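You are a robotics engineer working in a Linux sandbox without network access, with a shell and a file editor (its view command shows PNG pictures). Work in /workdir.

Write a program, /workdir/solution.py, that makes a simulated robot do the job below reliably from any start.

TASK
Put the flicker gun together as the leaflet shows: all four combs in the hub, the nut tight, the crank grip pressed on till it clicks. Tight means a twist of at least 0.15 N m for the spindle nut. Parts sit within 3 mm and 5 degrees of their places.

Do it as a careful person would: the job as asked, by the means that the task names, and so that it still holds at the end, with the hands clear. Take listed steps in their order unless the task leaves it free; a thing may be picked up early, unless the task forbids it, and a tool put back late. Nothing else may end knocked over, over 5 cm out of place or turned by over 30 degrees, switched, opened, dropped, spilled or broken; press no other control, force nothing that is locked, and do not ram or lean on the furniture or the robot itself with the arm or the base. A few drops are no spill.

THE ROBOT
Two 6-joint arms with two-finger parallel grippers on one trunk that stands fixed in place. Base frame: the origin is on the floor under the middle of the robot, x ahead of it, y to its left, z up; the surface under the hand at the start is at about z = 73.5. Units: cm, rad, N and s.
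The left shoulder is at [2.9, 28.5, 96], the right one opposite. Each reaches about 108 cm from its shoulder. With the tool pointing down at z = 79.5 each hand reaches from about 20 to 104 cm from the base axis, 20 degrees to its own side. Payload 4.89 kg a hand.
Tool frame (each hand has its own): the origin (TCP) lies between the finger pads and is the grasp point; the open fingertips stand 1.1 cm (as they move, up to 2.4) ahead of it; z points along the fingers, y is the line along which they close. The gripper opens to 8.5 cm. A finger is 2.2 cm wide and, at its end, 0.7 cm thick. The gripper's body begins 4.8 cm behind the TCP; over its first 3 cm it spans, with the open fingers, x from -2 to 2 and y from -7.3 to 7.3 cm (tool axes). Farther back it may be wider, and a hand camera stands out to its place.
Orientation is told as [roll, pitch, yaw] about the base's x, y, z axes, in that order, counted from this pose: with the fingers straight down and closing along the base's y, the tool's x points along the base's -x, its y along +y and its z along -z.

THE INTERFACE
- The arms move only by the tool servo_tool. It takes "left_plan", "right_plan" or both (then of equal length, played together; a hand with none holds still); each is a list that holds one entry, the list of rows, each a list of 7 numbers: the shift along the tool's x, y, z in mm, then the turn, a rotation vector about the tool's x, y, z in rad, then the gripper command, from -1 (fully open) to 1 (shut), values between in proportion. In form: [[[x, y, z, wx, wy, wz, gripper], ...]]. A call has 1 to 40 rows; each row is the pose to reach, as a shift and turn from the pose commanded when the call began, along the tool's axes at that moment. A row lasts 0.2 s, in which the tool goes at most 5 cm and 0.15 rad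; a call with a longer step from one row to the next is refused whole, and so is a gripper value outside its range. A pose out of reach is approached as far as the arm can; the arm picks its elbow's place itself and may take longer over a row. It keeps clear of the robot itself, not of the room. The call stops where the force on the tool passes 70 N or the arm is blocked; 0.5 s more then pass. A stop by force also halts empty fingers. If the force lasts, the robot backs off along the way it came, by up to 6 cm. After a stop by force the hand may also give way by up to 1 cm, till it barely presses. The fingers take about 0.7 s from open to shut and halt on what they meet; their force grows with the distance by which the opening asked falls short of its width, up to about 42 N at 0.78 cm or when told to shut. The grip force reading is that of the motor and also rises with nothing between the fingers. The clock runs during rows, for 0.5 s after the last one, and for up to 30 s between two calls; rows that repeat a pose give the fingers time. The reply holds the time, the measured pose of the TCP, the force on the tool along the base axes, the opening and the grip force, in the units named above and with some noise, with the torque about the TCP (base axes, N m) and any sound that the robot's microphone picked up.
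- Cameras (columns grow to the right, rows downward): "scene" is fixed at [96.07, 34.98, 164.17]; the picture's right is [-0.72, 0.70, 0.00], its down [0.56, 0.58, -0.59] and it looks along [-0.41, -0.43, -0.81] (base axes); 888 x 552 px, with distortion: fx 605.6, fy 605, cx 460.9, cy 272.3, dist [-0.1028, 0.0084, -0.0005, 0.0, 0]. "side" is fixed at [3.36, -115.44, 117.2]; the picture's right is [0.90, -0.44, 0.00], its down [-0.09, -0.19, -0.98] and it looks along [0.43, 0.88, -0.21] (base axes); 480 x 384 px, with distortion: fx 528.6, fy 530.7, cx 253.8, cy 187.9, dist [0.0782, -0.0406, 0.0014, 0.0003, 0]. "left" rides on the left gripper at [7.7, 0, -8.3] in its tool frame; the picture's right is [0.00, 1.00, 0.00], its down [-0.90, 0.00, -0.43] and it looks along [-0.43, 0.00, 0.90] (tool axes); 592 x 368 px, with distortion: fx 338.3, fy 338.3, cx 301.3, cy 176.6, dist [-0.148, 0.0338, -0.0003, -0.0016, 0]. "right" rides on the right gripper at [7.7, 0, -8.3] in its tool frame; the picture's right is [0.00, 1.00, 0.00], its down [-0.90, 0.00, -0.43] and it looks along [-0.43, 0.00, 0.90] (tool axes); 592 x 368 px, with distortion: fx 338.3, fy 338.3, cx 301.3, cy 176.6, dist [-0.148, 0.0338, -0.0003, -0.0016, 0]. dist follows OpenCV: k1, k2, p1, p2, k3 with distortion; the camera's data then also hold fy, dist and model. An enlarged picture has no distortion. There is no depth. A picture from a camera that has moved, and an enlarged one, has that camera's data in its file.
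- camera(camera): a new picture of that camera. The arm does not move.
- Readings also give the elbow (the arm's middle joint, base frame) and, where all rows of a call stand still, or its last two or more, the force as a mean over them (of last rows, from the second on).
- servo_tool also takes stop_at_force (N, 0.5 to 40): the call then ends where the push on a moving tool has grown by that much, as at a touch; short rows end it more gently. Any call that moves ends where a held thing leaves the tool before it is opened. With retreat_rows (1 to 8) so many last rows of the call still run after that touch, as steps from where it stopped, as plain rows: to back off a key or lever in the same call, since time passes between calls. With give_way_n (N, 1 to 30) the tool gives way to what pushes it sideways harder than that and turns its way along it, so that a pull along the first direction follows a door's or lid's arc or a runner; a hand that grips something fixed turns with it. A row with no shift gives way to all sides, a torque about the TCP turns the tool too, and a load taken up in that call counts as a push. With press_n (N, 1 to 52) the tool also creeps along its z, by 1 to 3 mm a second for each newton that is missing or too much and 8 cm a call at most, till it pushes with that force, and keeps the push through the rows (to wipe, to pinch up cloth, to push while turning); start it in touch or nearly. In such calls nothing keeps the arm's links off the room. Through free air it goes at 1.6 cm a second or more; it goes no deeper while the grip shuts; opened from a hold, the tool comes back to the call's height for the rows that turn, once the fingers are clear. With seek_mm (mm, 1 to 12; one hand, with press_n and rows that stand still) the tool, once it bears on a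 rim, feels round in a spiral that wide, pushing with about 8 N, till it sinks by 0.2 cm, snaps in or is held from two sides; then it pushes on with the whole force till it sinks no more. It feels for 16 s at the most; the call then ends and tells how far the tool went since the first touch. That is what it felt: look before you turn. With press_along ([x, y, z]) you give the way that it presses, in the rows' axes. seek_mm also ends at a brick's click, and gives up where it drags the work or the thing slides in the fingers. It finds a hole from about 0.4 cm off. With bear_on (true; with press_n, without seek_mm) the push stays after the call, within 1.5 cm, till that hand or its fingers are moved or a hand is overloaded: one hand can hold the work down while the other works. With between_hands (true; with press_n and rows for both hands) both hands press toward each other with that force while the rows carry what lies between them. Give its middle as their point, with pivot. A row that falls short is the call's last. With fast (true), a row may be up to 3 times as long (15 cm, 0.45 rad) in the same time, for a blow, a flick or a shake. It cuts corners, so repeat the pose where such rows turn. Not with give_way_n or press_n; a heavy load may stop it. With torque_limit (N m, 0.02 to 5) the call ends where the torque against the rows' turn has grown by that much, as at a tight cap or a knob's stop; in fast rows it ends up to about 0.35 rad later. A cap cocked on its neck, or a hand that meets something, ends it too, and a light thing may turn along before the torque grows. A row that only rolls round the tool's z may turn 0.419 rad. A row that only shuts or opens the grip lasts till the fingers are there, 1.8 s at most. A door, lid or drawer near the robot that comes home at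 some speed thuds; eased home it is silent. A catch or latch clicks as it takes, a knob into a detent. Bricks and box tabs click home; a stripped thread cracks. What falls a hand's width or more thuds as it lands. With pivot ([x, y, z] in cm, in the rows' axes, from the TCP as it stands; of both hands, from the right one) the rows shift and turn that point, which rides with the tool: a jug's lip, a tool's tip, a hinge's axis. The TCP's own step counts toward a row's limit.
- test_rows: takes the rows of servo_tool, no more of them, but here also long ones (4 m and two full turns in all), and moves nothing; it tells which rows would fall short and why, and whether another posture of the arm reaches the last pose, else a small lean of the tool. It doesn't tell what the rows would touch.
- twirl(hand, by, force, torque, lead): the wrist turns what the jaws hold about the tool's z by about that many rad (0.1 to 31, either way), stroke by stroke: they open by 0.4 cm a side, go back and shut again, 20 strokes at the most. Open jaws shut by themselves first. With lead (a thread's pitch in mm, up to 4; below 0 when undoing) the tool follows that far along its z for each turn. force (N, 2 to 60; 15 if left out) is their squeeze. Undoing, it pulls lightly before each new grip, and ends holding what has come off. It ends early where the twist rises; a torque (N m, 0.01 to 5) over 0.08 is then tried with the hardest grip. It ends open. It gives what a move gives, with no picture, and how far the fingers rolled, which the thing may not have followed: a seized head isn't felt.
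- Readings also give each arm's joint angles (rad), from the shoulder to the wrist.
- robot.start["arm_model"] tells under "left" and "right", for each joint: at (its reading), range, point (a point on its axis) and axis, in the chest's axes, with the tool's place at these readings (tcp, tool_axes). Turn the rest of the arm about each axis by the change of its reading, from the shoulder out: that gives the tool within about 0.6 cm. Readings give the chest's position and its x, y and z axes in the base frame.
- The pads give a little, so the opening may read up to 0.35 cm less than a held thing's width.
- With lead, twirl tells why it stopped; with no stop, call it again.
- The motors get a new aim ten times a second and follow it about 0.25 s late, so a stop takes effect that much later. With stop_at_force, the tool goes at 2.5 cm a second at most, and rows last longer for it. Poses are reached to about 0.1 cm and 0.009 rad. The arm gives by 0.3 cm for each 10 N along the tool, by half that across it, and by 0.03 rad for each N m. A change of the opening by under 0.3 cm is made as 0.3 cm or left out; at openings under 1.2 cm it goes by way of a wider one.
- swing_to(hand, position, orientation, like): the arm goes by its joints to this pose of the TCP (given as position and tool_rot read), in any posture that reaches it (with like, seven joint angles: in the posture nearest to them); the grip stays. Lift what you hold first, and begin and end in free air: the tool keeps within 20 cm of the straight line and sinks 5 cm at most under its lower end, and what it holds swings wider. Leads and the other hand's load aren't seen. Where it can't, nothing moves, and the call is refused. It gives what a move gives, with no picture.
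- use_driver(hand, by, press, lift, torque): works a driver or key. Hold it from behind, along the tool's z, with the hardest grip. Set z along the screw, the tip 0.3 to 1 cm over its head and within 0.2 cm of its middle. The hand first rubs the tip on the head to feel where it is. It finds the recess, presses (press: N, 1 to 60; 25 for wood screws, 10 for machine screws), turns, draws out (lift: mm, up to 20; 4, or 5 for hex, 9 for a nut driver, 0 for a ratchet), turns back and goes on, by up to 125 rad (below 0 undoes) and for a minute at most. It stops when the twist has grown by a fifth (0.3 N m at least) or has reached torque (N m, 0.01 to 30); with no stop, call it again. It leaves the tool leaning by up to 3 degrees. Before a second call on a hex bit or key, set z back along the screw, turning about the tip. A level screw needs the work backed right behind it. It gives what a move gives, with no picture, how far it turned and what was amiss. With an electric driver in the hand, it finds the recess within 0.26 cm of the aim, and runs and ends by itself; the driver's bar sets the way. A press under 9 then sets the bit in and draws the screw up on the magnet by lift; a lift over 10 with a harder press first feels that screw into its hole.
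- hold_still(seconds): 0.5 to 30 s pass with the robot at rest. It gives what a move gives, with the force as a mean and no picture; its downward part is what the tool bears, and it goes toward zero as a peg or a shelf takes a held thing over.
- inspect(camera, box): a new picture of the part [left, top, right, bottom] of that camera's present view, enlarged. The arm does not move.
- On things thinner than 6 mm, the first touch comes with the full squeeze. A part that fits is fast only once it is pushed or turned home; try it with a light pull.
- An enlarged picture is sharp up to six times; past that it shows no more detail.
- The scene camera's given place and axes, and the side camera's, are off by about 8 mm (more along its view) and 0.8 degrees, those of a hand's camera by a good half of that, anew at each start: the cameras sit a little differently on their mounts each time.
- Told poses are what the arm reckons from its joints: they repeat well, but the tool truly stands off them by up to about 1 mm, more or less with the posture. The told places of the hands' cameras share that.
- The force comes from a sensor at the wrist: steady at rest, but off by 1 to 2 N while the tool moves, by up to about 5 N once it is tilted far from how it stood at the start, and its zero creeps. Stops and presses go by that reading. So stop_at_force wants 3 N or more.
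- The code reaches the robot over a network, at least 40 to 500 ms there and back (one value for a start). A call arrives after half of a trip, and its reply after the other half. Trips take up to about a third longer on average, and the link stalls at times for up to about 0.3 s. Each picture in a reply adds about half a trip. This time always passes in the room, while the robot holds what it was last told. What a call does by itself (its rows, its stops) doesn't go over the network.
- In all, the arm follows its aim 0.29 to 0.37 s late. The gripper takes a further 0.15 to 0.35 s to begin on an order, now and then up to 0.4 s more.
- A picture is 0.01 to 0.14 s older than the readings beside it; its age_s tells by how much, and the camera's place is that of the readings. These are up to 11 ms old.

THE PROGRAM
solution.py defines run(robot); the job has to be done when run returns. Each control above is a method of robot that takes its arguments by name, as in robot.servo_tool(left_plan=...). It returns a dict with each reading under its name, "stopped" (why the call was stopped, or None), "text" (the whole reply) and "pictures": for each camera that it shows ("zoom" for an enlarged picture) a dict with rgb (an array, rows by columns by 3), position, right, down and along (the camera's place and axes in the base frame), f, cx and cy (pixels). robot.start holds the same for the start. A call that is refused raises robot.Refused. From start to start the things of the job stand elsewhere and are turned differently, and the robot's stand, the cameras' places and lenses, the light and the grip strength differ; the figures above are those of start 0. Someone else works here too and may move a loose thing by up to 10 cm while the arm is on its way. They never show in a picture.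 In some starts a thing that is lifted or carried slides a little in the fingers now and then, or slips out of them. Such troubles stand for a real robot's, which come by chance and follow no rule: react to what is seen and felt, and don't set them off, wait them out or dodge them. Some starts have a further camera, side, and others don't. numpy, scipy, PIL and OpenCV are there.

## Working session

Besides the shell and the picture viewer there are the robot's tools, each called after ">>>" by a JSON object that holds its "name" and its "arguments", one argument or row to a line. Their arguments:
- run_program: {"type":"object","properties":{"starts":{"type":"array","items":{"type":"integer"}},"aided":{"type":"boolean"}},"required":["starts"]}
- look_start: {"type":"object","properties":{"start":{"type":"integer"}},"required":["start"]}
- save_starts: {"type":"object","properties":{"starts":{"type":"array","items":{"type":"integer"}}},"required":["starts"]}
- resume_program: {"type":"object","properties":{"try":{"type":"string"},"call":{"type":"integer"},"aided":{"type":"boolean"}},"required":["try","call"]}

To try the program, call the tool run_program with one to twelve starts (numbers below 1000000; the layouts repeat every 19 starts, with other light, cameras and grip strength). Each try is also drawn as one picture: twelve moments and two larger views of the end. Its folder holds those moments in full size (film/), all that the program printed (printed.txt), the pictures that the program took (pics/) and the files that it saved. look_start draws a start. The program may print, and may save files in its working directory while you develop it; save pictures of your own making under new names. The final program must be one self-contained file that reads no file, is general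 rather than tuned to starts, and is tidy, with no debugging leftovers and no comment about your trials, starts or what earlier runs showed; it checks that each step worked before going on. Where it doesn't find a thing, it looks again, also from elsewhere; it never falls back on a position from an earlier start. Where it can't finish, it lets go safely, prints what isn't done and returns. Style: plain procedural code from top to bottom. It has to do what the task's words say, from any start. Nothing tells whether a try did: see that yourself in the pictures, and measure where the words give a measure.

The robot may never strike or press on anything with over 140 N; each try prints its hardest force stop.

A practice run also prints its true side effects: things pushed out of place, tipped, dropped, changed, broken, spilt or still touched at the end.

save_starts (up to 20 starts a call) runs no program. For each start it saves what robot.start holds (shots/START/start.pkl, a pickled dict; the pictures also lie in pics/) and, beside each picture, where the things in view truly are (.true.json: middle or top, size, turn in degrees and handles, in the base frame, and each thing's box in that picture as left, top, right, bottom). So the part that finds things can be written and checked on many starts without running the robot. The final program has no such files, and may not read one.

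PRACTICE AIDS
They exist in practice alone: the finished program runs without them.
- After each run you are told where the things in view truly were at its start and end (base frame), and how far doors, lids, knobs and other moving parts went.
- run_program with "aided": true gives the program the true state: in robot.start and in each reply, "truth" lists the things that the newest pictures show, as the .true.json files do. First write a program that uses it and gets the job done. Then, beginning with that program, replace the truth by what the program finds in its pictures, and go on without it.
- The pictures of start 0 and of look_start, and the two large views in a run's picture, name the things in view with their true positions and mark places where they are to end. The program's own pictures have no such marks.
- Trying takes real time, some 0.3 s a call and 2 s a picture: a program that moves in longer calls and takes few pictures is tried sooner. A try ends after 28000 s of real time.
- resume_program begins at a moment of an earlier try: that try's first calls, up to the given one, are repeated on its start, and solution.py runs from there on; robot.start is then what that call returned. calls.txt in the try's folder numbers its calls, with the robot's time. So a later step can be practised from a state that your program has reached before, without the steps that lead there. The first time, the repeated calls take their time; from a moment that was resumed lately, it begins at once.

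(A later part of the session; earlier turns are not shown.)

>>> {"name": "resume_program", "arguments": {
  "try": "007_start1",
  "call": 234,
  "aided": true
}}

```text
start 1: the program crashed; ended at 632 s after 21 calls; force stops 0; side effects: gun grip is still touched; picture: runs/008_start1/film.png
truly, at the start (base frame, cm): slotted hub middle [48.6, -16.6, 78.6], turned 53.0 degrees; spring comb middle [67.0, -26.8, 78.5], turned -90.0 degrees; spring comb middle [67.0, -38.8, 78.5], turned -90.0 degrees; spring comb middle [74.5, -26.8, 78.5], turned -90.0 degrees; spring comb middle [74.5, -38.8, 78.5], turned -90.0 degrees; flick roller middle [56.0, -36.0, 78.6], turned -90.0 degrees; side cover middle [70.4, 22.1, 76.0], turned -78.0 degrees; crank middle [50.0, 22.1, 76.3], turned 111.0 degrees; spindle nut middle [48.4, 33.0, 75.2], turned 57.0 degrees; crank grip middle [51.5, -42.3, 75.8], turned 45.0 degrees; gun drum middle [63.9, -6.6, 81.1], turned -90.0 degrees; flicker gun work board middle [65.0, -4.0, 74.9], turned -90.0 degrees
truly, at the end (base frame, cm): slotted hub middle [65.5, -4.1, 78.9], turned 90.0 degrees; spring comb middle [69.2, -4.1, 78.9], turned 0.0 degrees; spring comb middle [61.7, -4.1, 78.9], turned -180.0 degrees; flick roller middle [59.4, -0.6, 78.9], turned -86.0 degrees; side cover middle [63.8, -4.2, 84.1], turned -91.0 degrees; crank middle [68.4, -4.1, 86.1], turned -1.0 degrees; spindle nut middle [65.4, -4.1, 87.6], turned -86.0 degrees; crank grip middle [54.0, -28.0, 87.7], turned -81.0 degrees; gun drum middle [63.8, -6.7, 81.1], turned -91.0 degrees; flicker gun work board middle [65.0, -4.0, 74.9], turned -90.0 degrees
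0.8, 8.4], 'yaw': 0.0, 'tilt': 1, 'foot_top_z': [74.6, 83.1]}, {'name': 'spring comb', 'centre': [65.5, -0.3, 78.9], 'size': [5.3, 0.8, 8.4], 'yaw': 90.0, 'tilt': 1, 'foot_top_z': [74.6, 83.1]}, {'name': 'spring comb', 'centre': [61.7, -4.1, 78.9], 'size': [5.3, 0.8, 8.4], 'yaw': -180.0, 'tilt': 1, 'foot_top_z': [74.6, 83.1]}, {'name': 'spring comb', 'centre': [65.4, -7.9, 78.9], 'size': [5.3, 0.8, 8.4], 'yaw': -90.0, 'tilt': 1, 'foot_top_z': [74.6, 83.1]}, {'name': 'flick roller', 'centre': [59.4, -0.6, 78.9], 'size': [1.8, 1.8, 8.4], 'yaw': -86.0, 'tilt': 0, 'foot_top_z': [74.7, 83.1]}, {'name': 'side cover', 'centre': [63.8, -4.2, 84.1], 'size': [15.6, 18.8, 1.7], 'yaw': -91.0, 'tilt': 0, 'foot_top_z': [83.3, 85.0]}, {'name': 'crank', 'centre': [68.4, -4.1, 86.1], 'size': [8.5, 2.6, 2.2], 'yaw': -1.0, 'tilt': 0, 'foot_top_z': [85.0, 87.2]}, {'name': 'spindle nut', 'centre': [65.4, -4.1, 87.6], 'size': [2.7, 2.7, 1.6], 'yaw': -86.0, 'tilt': 0, 'foot_top_z': [86.8, 88.4]}, {'name': 'crank grip', 'centre': [51.5, -42.3, 75.8], 'size': [3.1, 3.0, 4.9], 'yaw': 45.0, 'tilt': 82, 'foot_top_z': [74.0, 77.7]}, {'name': 'gun drum', 'centre': [63.8, -6.7, 81.1], 'size': [20.8, 18.8, 13.5], 'yaw': -91.0, 'tilt': 0, 'foot_top_z': [74.4, 87.9]}, {'name': 'flicker gun work board', 'centre': [65.0, -4.0, 74.9], 'size': [90.0, 36.0, 2.9], 'yaw': -90.0, 'tilt': 0, 'foot_top_z': [73.5, 76.4]}], 'pictures': {}}
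[619] down [51.96, -42.78, 77.35] [0.0, 0.516, 2.366] F [0.1, -0.2, 0.3] M [0.04, 0.04, -0.03] w 4.85 0.2 []
[621] shut [51.96, -42.78, 77.35] [0.0, 0.516, 2.366] F [0.2, -0.4, 0.6] M [0.06, 0.07, -0.02] w 3.07 37.2 []
[623] in hand grip [ 3.615 -0.083 -0.033] lean [  -2.42 -112.14] head 168.6 was [ 3.634 -0.    -0.088] lean [  -0.55 -112.36] head 169.6 0.7180177688727233
Traceback (most recent call last):
  File "solution.py", line 685, in run
    travel(h, shift(0,0,2) @ goal); status(h, 'over'); g = inhand(h); brief()
    ~~~~~~^^^^^^^^^^^^^^^^^^^^^^^^
  File "solution.py", line 501, in travel
    raise Trouble(f"the {hand} arm stopped {miss:.1f} cm short of its goal: {reply['stopped']}")
<run_path>.Trouble: the right arm stopped 8.8 cm short of its goal: stopped in row 40 (right hand): the arm was blocked; the commanded pose is now the measured one
```

```bash
cd /workdir; ls; ls dev runs; cat dev/mk.sh; cat dev/p1_geom.py
```

```text
dev
pics
runs
shots
solution.py
start0
tmp
dev:
dbg.py
lib0.py
mk.sh
mos.py
p1_geom.py
p2_fit.py
p3_arm.py
t1.py
t1lib.py
t2.py
t3.py
vis0.py

runs:
002_start17
003_start17
004_start17
005_start17
006_start1
007_start1
008_start1
#!/bin/bash
cd /workdir/dev; cat p[0-9]_*.py "$@" > ../solution.py; python3 -c "import ast;ast.parse(open('../solution.py').read())"
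"""Put the flicker gun together: hub, four combs, roller, cover, crank, nut, grip.

Parts are found by fitting wire models to the hand cameras' pictures. Lengths are in cm,
angles in rad, and a pose is a 4 x 4 matrix in the base frame.
"""
import cv2
import numpy as np
from numpy.linalg import inv, norm
from scipy.spatial import ConvexHull
from scipy.spatial.transform import Rotation

PI = np.pi
UP = np.array([0.0, 0.0, 1.0])


# ---------------------------------------------------------------- poses

def unit(v):
    return v / (norm(v, axis=-1, keepdims=True) + 1e-12)


def wrap(angle, period=2 * PI):
    return (angle + period / 2) % period - period / 2


def frame(point, axes):
    pose = np.eye(4)
    pose[:3, :3], pose[:3, 3] = axes, point
    return pose


def shift(x, y, z):
    return frame([x, y, z], np.eye(3))


def turn(x, y, z):
    return frame([0, 0, 0], Rotation.from_rotvec([x, y, z]).as_matrix())


def rotvec(pose):
    return Rotation.from_matrix(pose[:3, :3]).as_rotvec()


def apply(pose, points):
    return np.asarray(points, float) @ pose[:3, :3].T + pose[:3, 3]


def nudged(pose, twist, about):
    """The pose turned by twist[:3] about a point and shifted by twist[3:]."""
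    return shift(*(about + twist[3:])) @ turn(*twist[:3]) @ shift(*-about) @ pose


def lean_of(axis):
    """The shortest turn that takes the vertical to this axis."""
    return unit(np.cross(UP, axis)) * np.arccos(np.clip(axis[2], -1, 1))


def tilt_of(pose):
    return np.arccos(np.clip(pose[2, 2], -1, 1))


def heading(pose):
    upright = turn(*-lean_of(pose[:3, 2])) @ pose
    return np.arctan2(upright[1, 0], upright[0, 0])


DOWN = turn(0, PI, 0)


def pointing(point, yaw, pitch=0.0):
    """A tool pose with the fingers down."""
    return shift(*point) @ turn(0, 0, yaw) @ turn(0, pitch, 0) @ DOWN


# ---------------------------------------------------------------- wire models
# A model holds edge samples (point, direction, the normals of the two faces that meet there,
# length) and convex hulls that hide what lies behind them.

def circle(radius, x=0.0, y=0.0, sides=40):
    a = np.arange(sides) * 2 * PI / sides
    return np.c_[x + radius * np.cos(a), y + radius * np.sin(a)]


def rectangle(x0, x1, y0, y1):
    return np.array([[x0, y0], [x1, y0], [x1, y1], [x0, y1]], float)


def square(side):
    return rectangle(-side / 2, side / 2, -side / 2, side / 2)


def at_height(outline, z):
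    return np.c_[outline, np.full(len(outline), z)]


def sample_edges(a, b, n1, n2, gap):
    length = norm(b - a, axis=1)
    count = np.ceil(length / gap).astype(int)
    i = np.repeat(np.arange(len(a)), count)
    part = np.concatenate([(np.arange(c) + 0.5) / c for c in count])[:, None]
    n1, n2 = np.broadcast_to(n1, a.shape), np.broadcast_to(n2, a.shape)
    return np.hstack([a[i] + part * (b - a)[i], unit(b - a)[i], n1[i], n2[i], (length / count)[i, None]])


def hull(points):
    return np.unique(np.round(ConvexHull(points).equations, 4), axis=0)


def solid(rings, gap=0.25, foot=True, top=True):
    """A convex body through closed outlines, listed from its foot up."""
    ahead = [np.roll(ring, -1, 0) for ring in rings]
    sides = [unit(np.cross(b - a, above - a)) for a, b, above in zip(rings, ahead, rings[1:])]
    faces = [-UP if foot else sides[0]] + sides + [UP if top else sides[-1]]
    edges = [sample_edges(ring, ahead[k], faces[k], faces[k + 1], gap) for k, ring in enumerate(rings)]
    edges += [sample_edges(rings[k], rings[k + 1], np.roll(n, 1, 0), n, gap) for k, n in enumerate(sides)]
    return {"edges": np.vstack(edges), "hulls": [hull(np.vstack(rings))]}


def prism(outline, z0, z1, gap=0.25):
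    return solid([at_height(outline, z0), at_height(outline, z1)], gap)


def lathe(profile, x=0.0, y=0.0, sides=40, **options):
    return solid([at_height(circle(r, x, y, sides), z) for r, z in profile], **options)


def line(points, normal, gap=0.25):
    """An edge drawn on a face, seen whenever that face is."""
    points, normal = np.asarray(points, float), np.asarray(normal, float)
    return {"edges": sample_edges(points[:-1], points[1:], normal, normal / 2, gap), "hulls": []}


def hole(outline, z, side=1):
    return line(at_height(np.vstack([outline, outline[:1]]), z), side * UP)


def moved_hulls(hulls, pose):
    return [planes @ inv(pose) for planes in hulls]


def moved(model, pose):
    e = model["edges"]
    vectors = [e[:, k:k + 3] @ pose[:3, :3].T for k in (3, 6, 9)]
    return {"edges": np.hstack([apply(pose, e[:, :3]), *vectors, e[:, 12:]]),
            "hulls": moved_hulls(model["hulls"], pose)}


def joined(*models):
    return {"edges": np.vstack([m["edges"] for m in models]), "hulls": sum((m["hulls"] for m in models), [])}


def drum_outline(radius, half_mouth, depth=11.0):
    reach = np.arctan2(half_mouth, -depth) - np.arccos(radius / np.hypot(depth, half_mouth))
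    a = np.linspace(-reach, reach, 40)
    return np.vstack([[-depth, -half_mouth], radius * np.c_[np.cos(a), np.sin(a)], [-depth, half_mouth]])


# Every part has its origin at its foot, on the axis that it is put on by.
ROLLER_PIN, OTHER_PIN, CRANK_PIN = (-6.09, 3.4), (-9.19, -3.8), (6.2, 0.0)
SLOT_RADIUS = 1.52


def drum_model():
    pins = [lathe([(0.3, 0.3), (0.3, 9.7), (0.15, 10.0)], x, y, 16, gap=0.4) for x, y in (ROLLER_PIN, OTHER_PIN)]
    wall = drum_outline(7.9, 5.6)[[0, 1, 7, 14, 20, 27, 34, 40, 41]]
    panels = [hull(np.vstack([at_height(np.array([a, b]) * k, z) for k in (0.96, 1) for z in (0, 8.8)]))
              for a, b in zip(wall, wall[1:])]
    return joined(line(at_height(drum_outline(7.9, 5.6), 8.9), UP, 0.5),
                  line(at_height(drum_outline(7.59, 5.27), 8.9), UP, 0.5),
                  line([[-11, -5.27, 0.29], [-11, 5.27, 0.29]], UP, 0.4),
                  line([[0.91, -8.1, 7.92], [0.91, -12.52, 7.92], [-0.91, -12.52, 7.92], [-0.91, -8.1, 7.92]], UP),
                  prism(square(0.97), 0.3, 12.3, 0.3), lathe([(0.3, 12.3), (0.3, 13.4), (0.2, 13.51)], sides=16),
                  *pins, {"edges": np.zeros((0, 13)), "hulls": panels})


def hub_model():
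    slot = np.array([[2.49, 0.186], [1.983, 0.186], [1.983, 0.463], [1.058, 0.463]])
    slot = np.vstack([slot, slot[::-1] * [1, -1]])
    quarter = joined(line(at_height(slot, 8.4), UP), line(at_height(slot, 0), -UP),
                     *[line([[2.5, y, 0], [2.5, y, 8.4]], [1, 0, 0], 0.4) for y in (-0.186, 0.186)])
    return joined(lathe([(2.5, 0), (2.5, 8.4)]), hole(square(1.105), 8.4), hole(square(1.105), 0, -1),
                  *[moved(quarter, turn(0, 0, k * PI / 2)) for k in range(4)])


def comb_model():
    return joined(prism(square(0.77), 0, 8.4, 0.2), prism(rectangle(0.39, 1.8, -0.1, 0.1), 0.2, 8.2, 0.4),
                  prism(rectangle(1.8, 4.9, -0.06, 0.06), 0.2, 8.2, 0.4))


def roller_model():
    return joined(lathe([(0.9, 0), (0.9, 8.4)]), hole(circle(0.36), 8.4), hole(circle(0.36), 0, -1))


def cover_model():
    return joined(prism(drum_outline(7.91, 5.6), 0, 0.3, 0.5), lathe([(1.69, 0.3), (1.69, 1.7)]),
                  hole(circle(0.767), 1.7),
                  *[hole(circle(0.383, x, y, 16), 0.3) for x, y in (ROLLER_PIN, OTHER_PIN)])


def crank_model():
    a, b = np.linspace(-1.522, 1.522, 14), np.linspace(1.522, 2 * PI - 1.522, 18)
    arm = np.vstack([CRANK_PIN + 1.09 * np.c_[np.cos(a), np.sin(a)], 1.39 * np.c_[np.cos(b), np.sin(b)]])
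    return joined(prism(arm, 0, 1.0), lathe([(1.34, 1.0), (1.34, 1.8)]), hole(square(1.095), 1.8),
                  hole(square(1.095), 0, -1), lathe([(0.4, 1.0), (0.4, 2.0), (0.255, 2.2)], *CRANK_PIN, 20))


def nut_model():
    return joined(lathe([(1.25, 0.4), (1.33, 0.5), (1.33, 1.5), (1.25, 1.6)]), hole(circle(0.335), 1.6))


def grip_model():
    return joined(lathe([(1.04, 0), (1.04, 1.4)], top=False),
                  lathe([(1.04, 1.4), (1.44, 3.0), (1.55, 4.3), (1.12, 4.9)], foot=False))


MODELS = {"drum": drum_model(), "hub": hub_model(), "comb": comb_model(), "roller": roller_model(),
          "cover": cover_model(), "crank": crank_model(), "nut": nut_model(), "grip": grip_model()}


def fingertip(opening):
    """How far the fingertips stand ahead of the TCP."""
    return np.sqrt(5.715 ** 2 - (opening / 2 - 0.5) ** 2) - 3.24


def box(x0, x1, y0, y1, z0, z1):
    return np.array([[x, y, z] for x in (x0, x1) for y in (y0, y1) for z in (z0, z1)], float)


def gripper_corners(opening):
    """Convex pieces of the hand in the tool frame: six of the fingers, then body, camera and wrist."""
    y, tip = opening / 2, fingertip(opening)
    finger = [box(-1.12, 1.12, y, y + 0.8, tip - 3.8, tip),
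              np.vstack([box(-0.8, 0.8, y + 0.5, y + 1.3, tip - 1.0, tip - 0.9),
                         box(-1.4, 1.4, y + 0.2, y + 1.8, tip - 4.5, tip - 3.4)]),
              np.vstack([box(-2, 2, y + 0.1, y + 3.1, tip - 5.5, tip - 3.7), box(-2, 2, 0.6, 6.4, -8.5, -7.5)])]
    return finger + [piece * [1, -1, 1] for piece in finger] + [
        box(-3.9, 3.9, -4.5, 4.5, -18, -7.0), box(3.9, 10.5, -2.5, 2.5, -13, -7.2), box(-6, 6, -6, 6, -32, -18)]
```

```bash
cd /workdir; cat dev/p2_fit.py; cat dev/p3_arm.py
```

```text
# ---------------------------------------------------------------- fitting models to pictures

def project(view, points):
    local = apply(inv(view["camera"]), points)
    return local[..., :2] / np.maximum(local[..., 2:], 0.1) * view["f"] + view["centre"]


def point_at(view, pixel, z):
    """Where the ray through a pixel meets the height z."""
    eye = view["camera"][:3, 3]
    ray = view["camera"][:3, :3] @ np.append((np.asarray(pixel) - view["centre"]) / view["f"], 1)
    return eye + ray * (z - eye[2]) / ray[2]


def hidden(points, eye, hulls):
    covered = np.zeros(len(points), bool)
    for planes in hulls:
        here = points @ planes[:, :3].T + planes[:, 3] + 0.03
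        there = planes[:, :3] @ eye + planes[:, 3] + 0.03
        crossing = here / (here - there + 1e-12)
        enters = np.where(here > there, crossing, 0).max(1)
        leaves = np.where(here > there, 1, crossing).min(1)
        covered |= np.maximum(enters, 0) < np.minimum(leaves, 1)
    return covered


def visible_edges(model, pose, view, blockers=()):
    """The model's edge samples that show in the view: points, pixels, normals and lengths in pixels."""
    edges, eye = model["edges"], view["camera"][:3, 3]
    own_eye = apply(inv(pose), eye)
    sight = own_eye - edges[:, :3]
    first, second = (sight * edges[:, 6:9]).sum(1) > 0, (sight * edges[:, 9:12]).sum(1) > 0
    sharp = (edges[:, 6:9] * edges[:, 9:12]).sum(1) < 0.75
    edges = edges[(first ^ second) | (first & second & sharp)]
    pixels = project(view, apply(pose, edges[:, :3]))
    edges = edges[((pixels > 4) & (pixels < view["size"] - 5)).all(1)]
    edges = edges[~hidden(edges[:, :3], own_eye, model["hulls"])]
    edges = edges[~hidden(apply(pose, edges[:, :3]), eye, view["blockers"] + list(blockers))]
    points = apply(pose, edges[:, :3])
    pixels = project(view, points)
    run = project(view, apply(pose, edges[:, :3] + 0.01 * edges[:, 3:6])) - pixels
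    return points, pixels, unit(run)[:, ::-1] * [1, -1], norm(run, axis=1) * 100 * edges[:, 12]


def add_gradients(view):
    smooth = cv2.GaussianBlur(np.sqrt(view["rgb"].astype(np.float32) + 8), (0, 0), view["blur"])
    view["gx"] = cv2.Sobel(smooth, cv2.CV_32F, 1, 0, scale=1 / 8)
    view["gy"] = cv2.Sobel(smooth, cv2.CV_32F, 0, 1, scale=1 / 8)
    view["noise"] = max(float(np.percentile(norm(view["gx"], axis=2), 40)), 0.01)


def nearest_edges(view, pixels, normals, reach):
    """For each pixel the offset along its normal to a picture edge that runs its way, and how clear that is."""
    steps = np.arange(-reach - 1, reach + 2.0)
    probes = (pixels[:, None] + steps[:, None] * normals[:, None]).astype(np.float32)
    gx, gy = (cv2.remap(view[g], probes[..., 0], probes[..., 1], cv2.INTER_LINEAR) for g in ("gx", "gy"))
    nx, ny = normals[:, None, :1], normals[:, None, 1:]
    across, along = norm(gx * nx + gy * ny, axis=2), norm(gx * ny - gy * nx, axis=2)
    before, peak, after = across[:, :-2], across[:, 1:-1], across[:, 2:]
    is_edge = (peak >= before) & (peak > after) & (along[:, 1:-1] < 0.45 * peak)
    clear = is_edge * peak ** 2 / (peak ** 2 + (3 * view["noise"]) ** 2)
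    best = np.arange(len(pixels)), (clear * peak ** 0.25 * np.exp(-(steps[1:-1] / reach) ** 2)).argmax(1)
    fine = 0.5 * (before - after)[best] / np.minimum((before - 2 * peak + after)[best], -1e-9)
    return steps[1:-1][best[1]] + fine * is_edge[best], clear[best]


def edge_equations(model, pose, view, reach, blockers=()):
    """Edge points, how their pixels move along the normals per cm, the offsets found, and weights."""
    points, pixels, normals, lengths = visible_edges(model, pose, view, blockers)
    if not len(points):
        return points, points, lengths, lengths
    offsets, clear = nearest_edges(view, pixels, normals, reach)
    local = apply(inv(view["camera"]), points)
    slope = np.c_[normals, -(normals * local[:, :2]).sum(1) / local[:, 2]] * view["f"] / local[:, 2:]
    return points, slope @ view["camera"][:3, :3].T, offsets, clear * np.minimum(lengths / 5, 1)


def robust_solution(rows, offsets, weights, reach, stiffness, pull):
    step = np.zeros(rows.shape[1])
    for scale in np.geomspace(reach, max(0.7, reach / 5), 6):
        w = weights / (1 + ((rows @ step - offsets) / scale) ** 2) ** 2
        step = np.linalg.solve(rows.T @ (rows * w[:, None]) + np.diag(stiffness),
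                               rows.T @ (w * offsets) + stiffness * pull)
    return step


def middle(model):
    return (model["edges"][:, :3].min(0) + model["edges"][:, :3].max(0)) / 2


FREE = np.array([0.3, 0.3, 0.3, 1.0, 1.0, 1.0])
LEVEL = np.array([1e-5, 1e-5, 0.3, 1.0, 1.0, 1.0])


def refine(model, pose, views, leeway=FREE, reaches=(10, 6, 4, 3), blockers=()):
    """Move the model onto the edges in the views; leeway is its freedom to turn and shift."""
    gone = np.zeros(6)
    for reach in reaches:
        centre = apply(pose, middle(model))
        found = [edge_equations(model, pose, view, reach, blockers) for view in views]
        points, slopes, offsets, weights = (np.concatenate(column) for column in zip(*found))
        rows = np.c_[np.cross(points - centre, slopes), slopes]
        step = robust_solution(rows, offsets, weights, reach, 4 / leeway ** 2, -gone)
        gone += step
        pose = nudged(pose, step, centre)
    return pose


def support(model, pose, view, blockers=()):
    """The share of the model's visible edges that the picture bears out."""
    _, pixels, normals, lengths = visible_edges(model, pose, view, blockers)
    if lengths.sum() < 60:
        return 0.0
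    offsets, clear = nearest_edges(view, pixels, normals, 3)
    return float((lengths * clear * np.exp(-(offsets / (2 * view["blur"])) ** 2)).sum() / lengths.sum())


def edge_maps(view, cell):
    """Edge strength in twelve directions, pooled over cells of that many pixels."""
    if ("maps", cell) not in view:
        gx, gy = view["gx"], view["gy"]
        xx, xy, yy = ((a * b).sum(2) for a, b in ((gx, gx), (gx, gy), (gy, gy)))
        maps = []
        for a in np.arange(12) * PI / 12:
            across = xx * np.cos(a) ** 2 + xy * np.sin(2 * a) + yy * np.sin(a) ** 2
            aligned = np.maximum(across - 7 * (xx + yy - across), 0) / (xx + yy + (4 * view["noise"]) ** 2)
            pooled = cv2.dilate(cv2.blur(aligned.astype(np.float32), (3, 3)), np.ones((cell + 1, cell + 1)))
            maps.append(cv2.GaussianBlur(pooled[cell // 2::cell, cell // 2::cell], (0, 0), 0.6))
        view["maps", cell] = np.array(maps) - 0.6 * np.mean(maps, 0)
    return view["maps", cell]


def slide_scores(model, pose, view, cells, cell):
    """How well the model's edges match for each shift in the picture of up to so many cells."""
    _, pixels, normals, lengths = visible_edges(model, pose, view)
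    if lengths.sum() < 40:
        return np.zeros((2 * cells + 1,) * 2)
    chosen = np.searchsorted(np.cumsum(lengths), (np.arange(120) + 0.5) / 120 * lengths.sum())
    direction = np.round(np.arctan2(normals[chosen, 1], normals[chosen, 0]) * 12 / PI).astype(int) % 12
    column, row = (pixels[chosen] // cell).astype(int).T
    padded = np.pad(edge_maps(view, cell), [(0, 0), (cells, cells + 1), (cells, cells + 1)])
    windows = np.lib.stride_tricks.sliding_window_view(padded, (2 * cells + 1,) * 2, (1, 2))
    return windows[direction, row, column].mean(0)


def match(model, guesses, views, radius, leeway=FREE, keep=6, blockers=()):
    """The best pose within radius of any of the guesses, and its support."""
    view, cell, ranked = views[0], 4, []
    for guess in guesses:
        centre = apply(guess, middle(model))
        cells = int(min(radius * view["f"] / norm(centre - view["camera"][:3, 3]) / cell + 1, 45))
        scores = slide_scores(model, guess, view, cells, cell)
        row, column = np.unravel_index(scores.argmax(), scores.shape)
        pixel = project(view, centre) + (np.array([column, row]) - cells) * cell
        ranked.append((scores.max(), shift(*(point_at(view, pixel, centre[2]) - centre)) @ guess))
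    ranked.sort(key=lambda entry: -entry[0])
    poses = [refine(model, pose, views, leeway, (12, 8, 6, 4, 3), blockers) for _, pose in ranked[:keep]]
    supports = [np.mean([support(model, pose, v, blockers) for v in views]) for pose in poses]
    return poses[int(np.argmax(supports))], max(supports)


# ---------------------------------------------------------------- the arms and their cameras

SIDE = {"left": 1, "right": -1}
FULL_OPENING = 8.52
CAMERA_PITCH = 0.445
CAMERA = frame([7.7, 0, -8.3], np.array([[0, -np.cos(CAMERA_PITCH), -np.sin(CAMERA_PITCH)], [1, 0, 0],
                                         [0, -np.sin(CAMERA_PITCH), np.cos(CAMERA_PITCH)]]))
TABLE = 73.5
state = {}


class Trouble(Exception):
    """A step didn't work; the text says what was seen or felt."""


def call(control, **arguments):
    reply = getattr(state["robot"], control)(**arguments)
    if "left_position" in reply:
        state["reply"] = reply
    return reply


def reading(hand, name):
    return np.array(state["reply"][f"{hand}_{name}"], float)


def tool_pose(hand):
    axes = Rotation.from_euler("xyz", reading(hand, "tool_rot")).as_matrix()
    return frame(reading(hand, "position"), axes) @ DOWN


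def arm_bearing(hand, tool):
    """The yaw at which the wrist is in the middle of its range at this place."""
    x, y = apply(tool, [0, 0, -24])[:2] - [6, 42 * SIDE[hand]]
    return np.arctan2(y, x) + SIDE[hand] * np.arcsin(min(13.4 / np.hypot(x, y), 1))


def wrist_roll(hand, tool):
    return wrap(heading(tool @ DOWN) - arm_bearing(hand, tool))


def path(hand, start, goal, step, turn_step=0.13):
    """Tool poses from start to goal; the wrist turns the way that stays inside its range."""
    leans = [lean_of(-pose[:3, 2]) for pose in (start, goal)]
    yaws = [arm_bearing(hand, pose) + wrist_roll(hand, pose) for pose in (start, goal)]
    if abs(wrap(yaws[1] - yaws[0])) < 0.15:
        yaws[1] = yaws[0] + wrap(yaws[1] - yaws[0])
    angle = np.hypot(norm(leans[1] - leans[0]), yaws[1] - yaws[0])
    count = int(max(norm(goal[:3, 3] - start[:3, 3]) / step, angle / turn_step)) + 1
    return [shift(*(start[:3, 3] * (1 - s) + goal[:3, 3] * s)) @ turn(*(leans[0] * (1 - s) + leans[1] * s))
            @ turn(0, 0, yaws[0] * (1 - s) + yaws[1] * s) @ DOWN for s in np.arange(1, count + 1) / count]


def rows_for(hand, start, poses):
    steps = [inv(start) @ pose for pose in poses]
    return [[[*map(float, 10 * s[:3, 3]), *map(float, rotvec(s)), state[hand]["grip"]] for s in steps]]


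def follow(hand, poses, **options):
    """Play the poses in as many calls as they take, and give the last reply."""
    start = tool_pose(hand)
    while poses:
        turned = np.cumsum([norm(rotvec(inv(a) @ b)) for a, b in zip([start] + poses, poses)])
        count = min(int((turned < 2.9).sum()), 40)
        reply = call("servo_tool", **{hand + "_plan": rows_for(hand, start, poses[:count])}, **options)
        if reply["stopped"]:
            break
        start, poses = poses[count - 1], poses[count:]
    return reply


def move(hand, goal, step=3.5, **options):
    return follow(hand, path(hand, tool_pose(hand), goal, step), **options)


def set_opening(hand, opening):
    state[hand]["grip"] = float(np.clip(1 - 2 * opening / FULL_OPENING, -1, 1))
    follow(hand, [tool_pose(hand)])
    return float(reading(hand, "width"))


def hand_points(hand):
    """Corners of the hand and points of what it holds, in the tool frame."""
    points = np.vstack(gripper_corners(float(reading(hand, "width"))))
    if state[hand]["held"]:
        name, in_hand = state[hand]["held"]
        points = np.vstack([points, apply(in_hand, MODELS[name]["edges"][::4, :3])])
    return points


def travel(hand, goal):
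    """Go to the goal with the hand and its load above everything on the table on the way."""
    start, points = tool_pose(hand), hand_points(hand)
    hang = max(pose[2, 3] - apply(pose, points)[:, 2].min() for pose in path(hand, start, goal, 100))
    stations = [start] + [shift(0, 0, max(state["ceiling"] + hang - pose[2, 3], 0)) @ pose
                          for pose in (start, goal)] + [goal]
    poses = [pose for a, b in zip(stations, stations[1:]) for pose in path(hand, a, b, 3.5)]
    reply = follow(hand, poses + [goal])
    miss = norm(reading(hand, "position") - goal[:3, 3])
    if reply["stopped"] or miss > 1.5:
        raise Trouble(f"the {hand} arm stopped {miss:.1f} cm short of its goal: {reply['stopped']}")


def settle(hand, goal, point=(0, 0, 0), within=0.02):
    """Correct the pose until a point of the tool frame is at its goal sideways."""
    for _ in range(5):
        now = tool_pose(hand)
        miss = apply(goal, point) - apply(now, point)
        angle = norm(rotvec(inv(now) @ goal))
        if norm(miss[:2]) < within and abs(miss[2]) < 0.12 and angle < 0.007:
            break
        move(hand, goal if angle >= 0.007 else shift(*miss) @ now)


def look(hand, points, margin=0.0):
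    """An enlarged picture that frames the points, with the margin in cm around them."""
    lens = state[hand]["lens"]
    size = np.array(lens["rgb"].shape[1::-1])
    low, high = np.zeros(2), size
    if points is not None:
        local = apply(inv(tool_pose(hand) @ state[hand]["mount"]), np.reshape(points, (-1, 3)))
        depth = np.maximum(local[:, 2:], 1)
        rays = np.clip(local[:, :2] / depth, -1.1, 1.1)
        r2 = (rays ** 2).sum(1, keepdims=True)
        k1, k2 = lens["dist"][:2]
        pixels = rays * (1 + k1 * r2 + k2 * r2 ** 2) * lens["f"] + [lens["cx"], lens["cy"]]
        rim = margin * lens["f"] / depth
        low, high = np.clip((pixels - rim).min(0), 0, size), np.clip((pixels + rim).max(0), 0, size)
        half = np.clip(((high - low) / size).max(), 0.2, 1) * size / 2
        centre = np.clip((low + high) / 2, half, size - half)
        low, high = centre - half, centre + half
    picture = call("inspect", camera=hand, box=[int(round(v)) for v in (*low, *high)])["pictures"]["zoom"]
    axes = Rotation.from_matrix(np.array([picture["right"], picture["down"], picture["along"]]).T).as_matrix()
    tool = frame(picture["position"], axes) @ inv(CAMERA)
    fingers = [hull(piece) for piece in gripper_corners(float(reading(hand, "width")))[:6]]
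    view = {"rgb": picture["rgb"], "size": np.array(picture["rgb"].shape[1::-1]), "f": picture["f"],
            "centre": np.array([picture["cx"], picture["cy"]]), "tool": tool, "blur": 1.0,
            "camera": tool @ state[hand]["mount"], "blockers": moved_hulls(fingers, tool)}
    add_gradients(view)
    return view


def viewpoint(point, distance, yaw, slant):
    """The tool pose whose camera looks at the point from that far, slanted from the vertical."""
    tool = pointing(point, yaw, CAMERA_PITCH - slant)
    return shift(*(point - apply(tool @ CAMERA, [0, 0, distance]))) @ tool


def points_of(name, pose):
    return apply(pose, MODELS[name]["edges"][::5, :3])


def calibrate(hand, drum):
    """Find how the camera sits on the hand, and the drum's pose, from views all round the drum."""
    model, views = MODELS["drum"], []
    centre = apply(drum, [-1.5, 0, 9])
    bearing = arm_bearing(hand, pointing(centre, 0))
    for roll, slant, distance in ((0.0, 0.75, 27), (1.6, 0.3, 25), (0.0, 0.15, 28), (-1.6, 0.3, 25)):
        travel(hand, viewpoint(centre, distance, bearing + roll, slant))
        views.append(look(hand, points_of("drum", drum), 1.2))
    seen = [match(model, [drum], [view], 2.5, np.array([0.01, 0.01, 0.1, 1, 1, 1]))[0] for view in views]
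    mount = state[hand]["mount"]
    for reach in (3, 3, 3, 3, 2):
        rows, offsets, weights = [], [], []
        for view, own in zip(views, seen):
            points, slopes, found, weight = edge_equations(model, own, view, reach)
            camera = view["tool"] @ mount
            change = view["camera"] @ inv(camera) @ drum @ inv(own)
            offsets.append(found - (slopes * (apply(change, points) - points)).sum(1))
            rows.append(np.c_[np.cross(points - drum[:3, 3], slopes), slopes,
                              -np.cross(points - camera[:3, 3], slopes) @ camera[:3, :3], -slopes @ camera[:3, :3]])
            weights.append(weight)
        rows, offsets, weights = np.vstack(rows), np.concatenate(offsets), np.concatenate(weights)
        stiffness = 1 / np.r_[LEVEL, FREE] ** 2
        step = robust_solution(rows, offsets, weights, max(reach, np.abs(offsets).mean() * 5), stiffness, np.zeros(12))
        drum = nudged(drum, step[:6], drum[:3, 3])
        mount = mount @ shift(*step[9:]) @ turn(*step[6:9])
    for view in views:
        view["camera"] = view["tool"] @ mount
    quality = min(support(model, drum, view) for view in views)
    state[hand].update(mount=mount, drum=drum)
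    return quality


def begin(robot):
    state.update(robot=robot, reply=robot.start, ceiling=TABLE + 17)
    for hand in SIDE:
        lens = robot.camera(camera=hand)["pictures"][hand]
        state[hand] = {"grip": -1.0, "held": None, "mount": CAMERA, "lens": lens}
```

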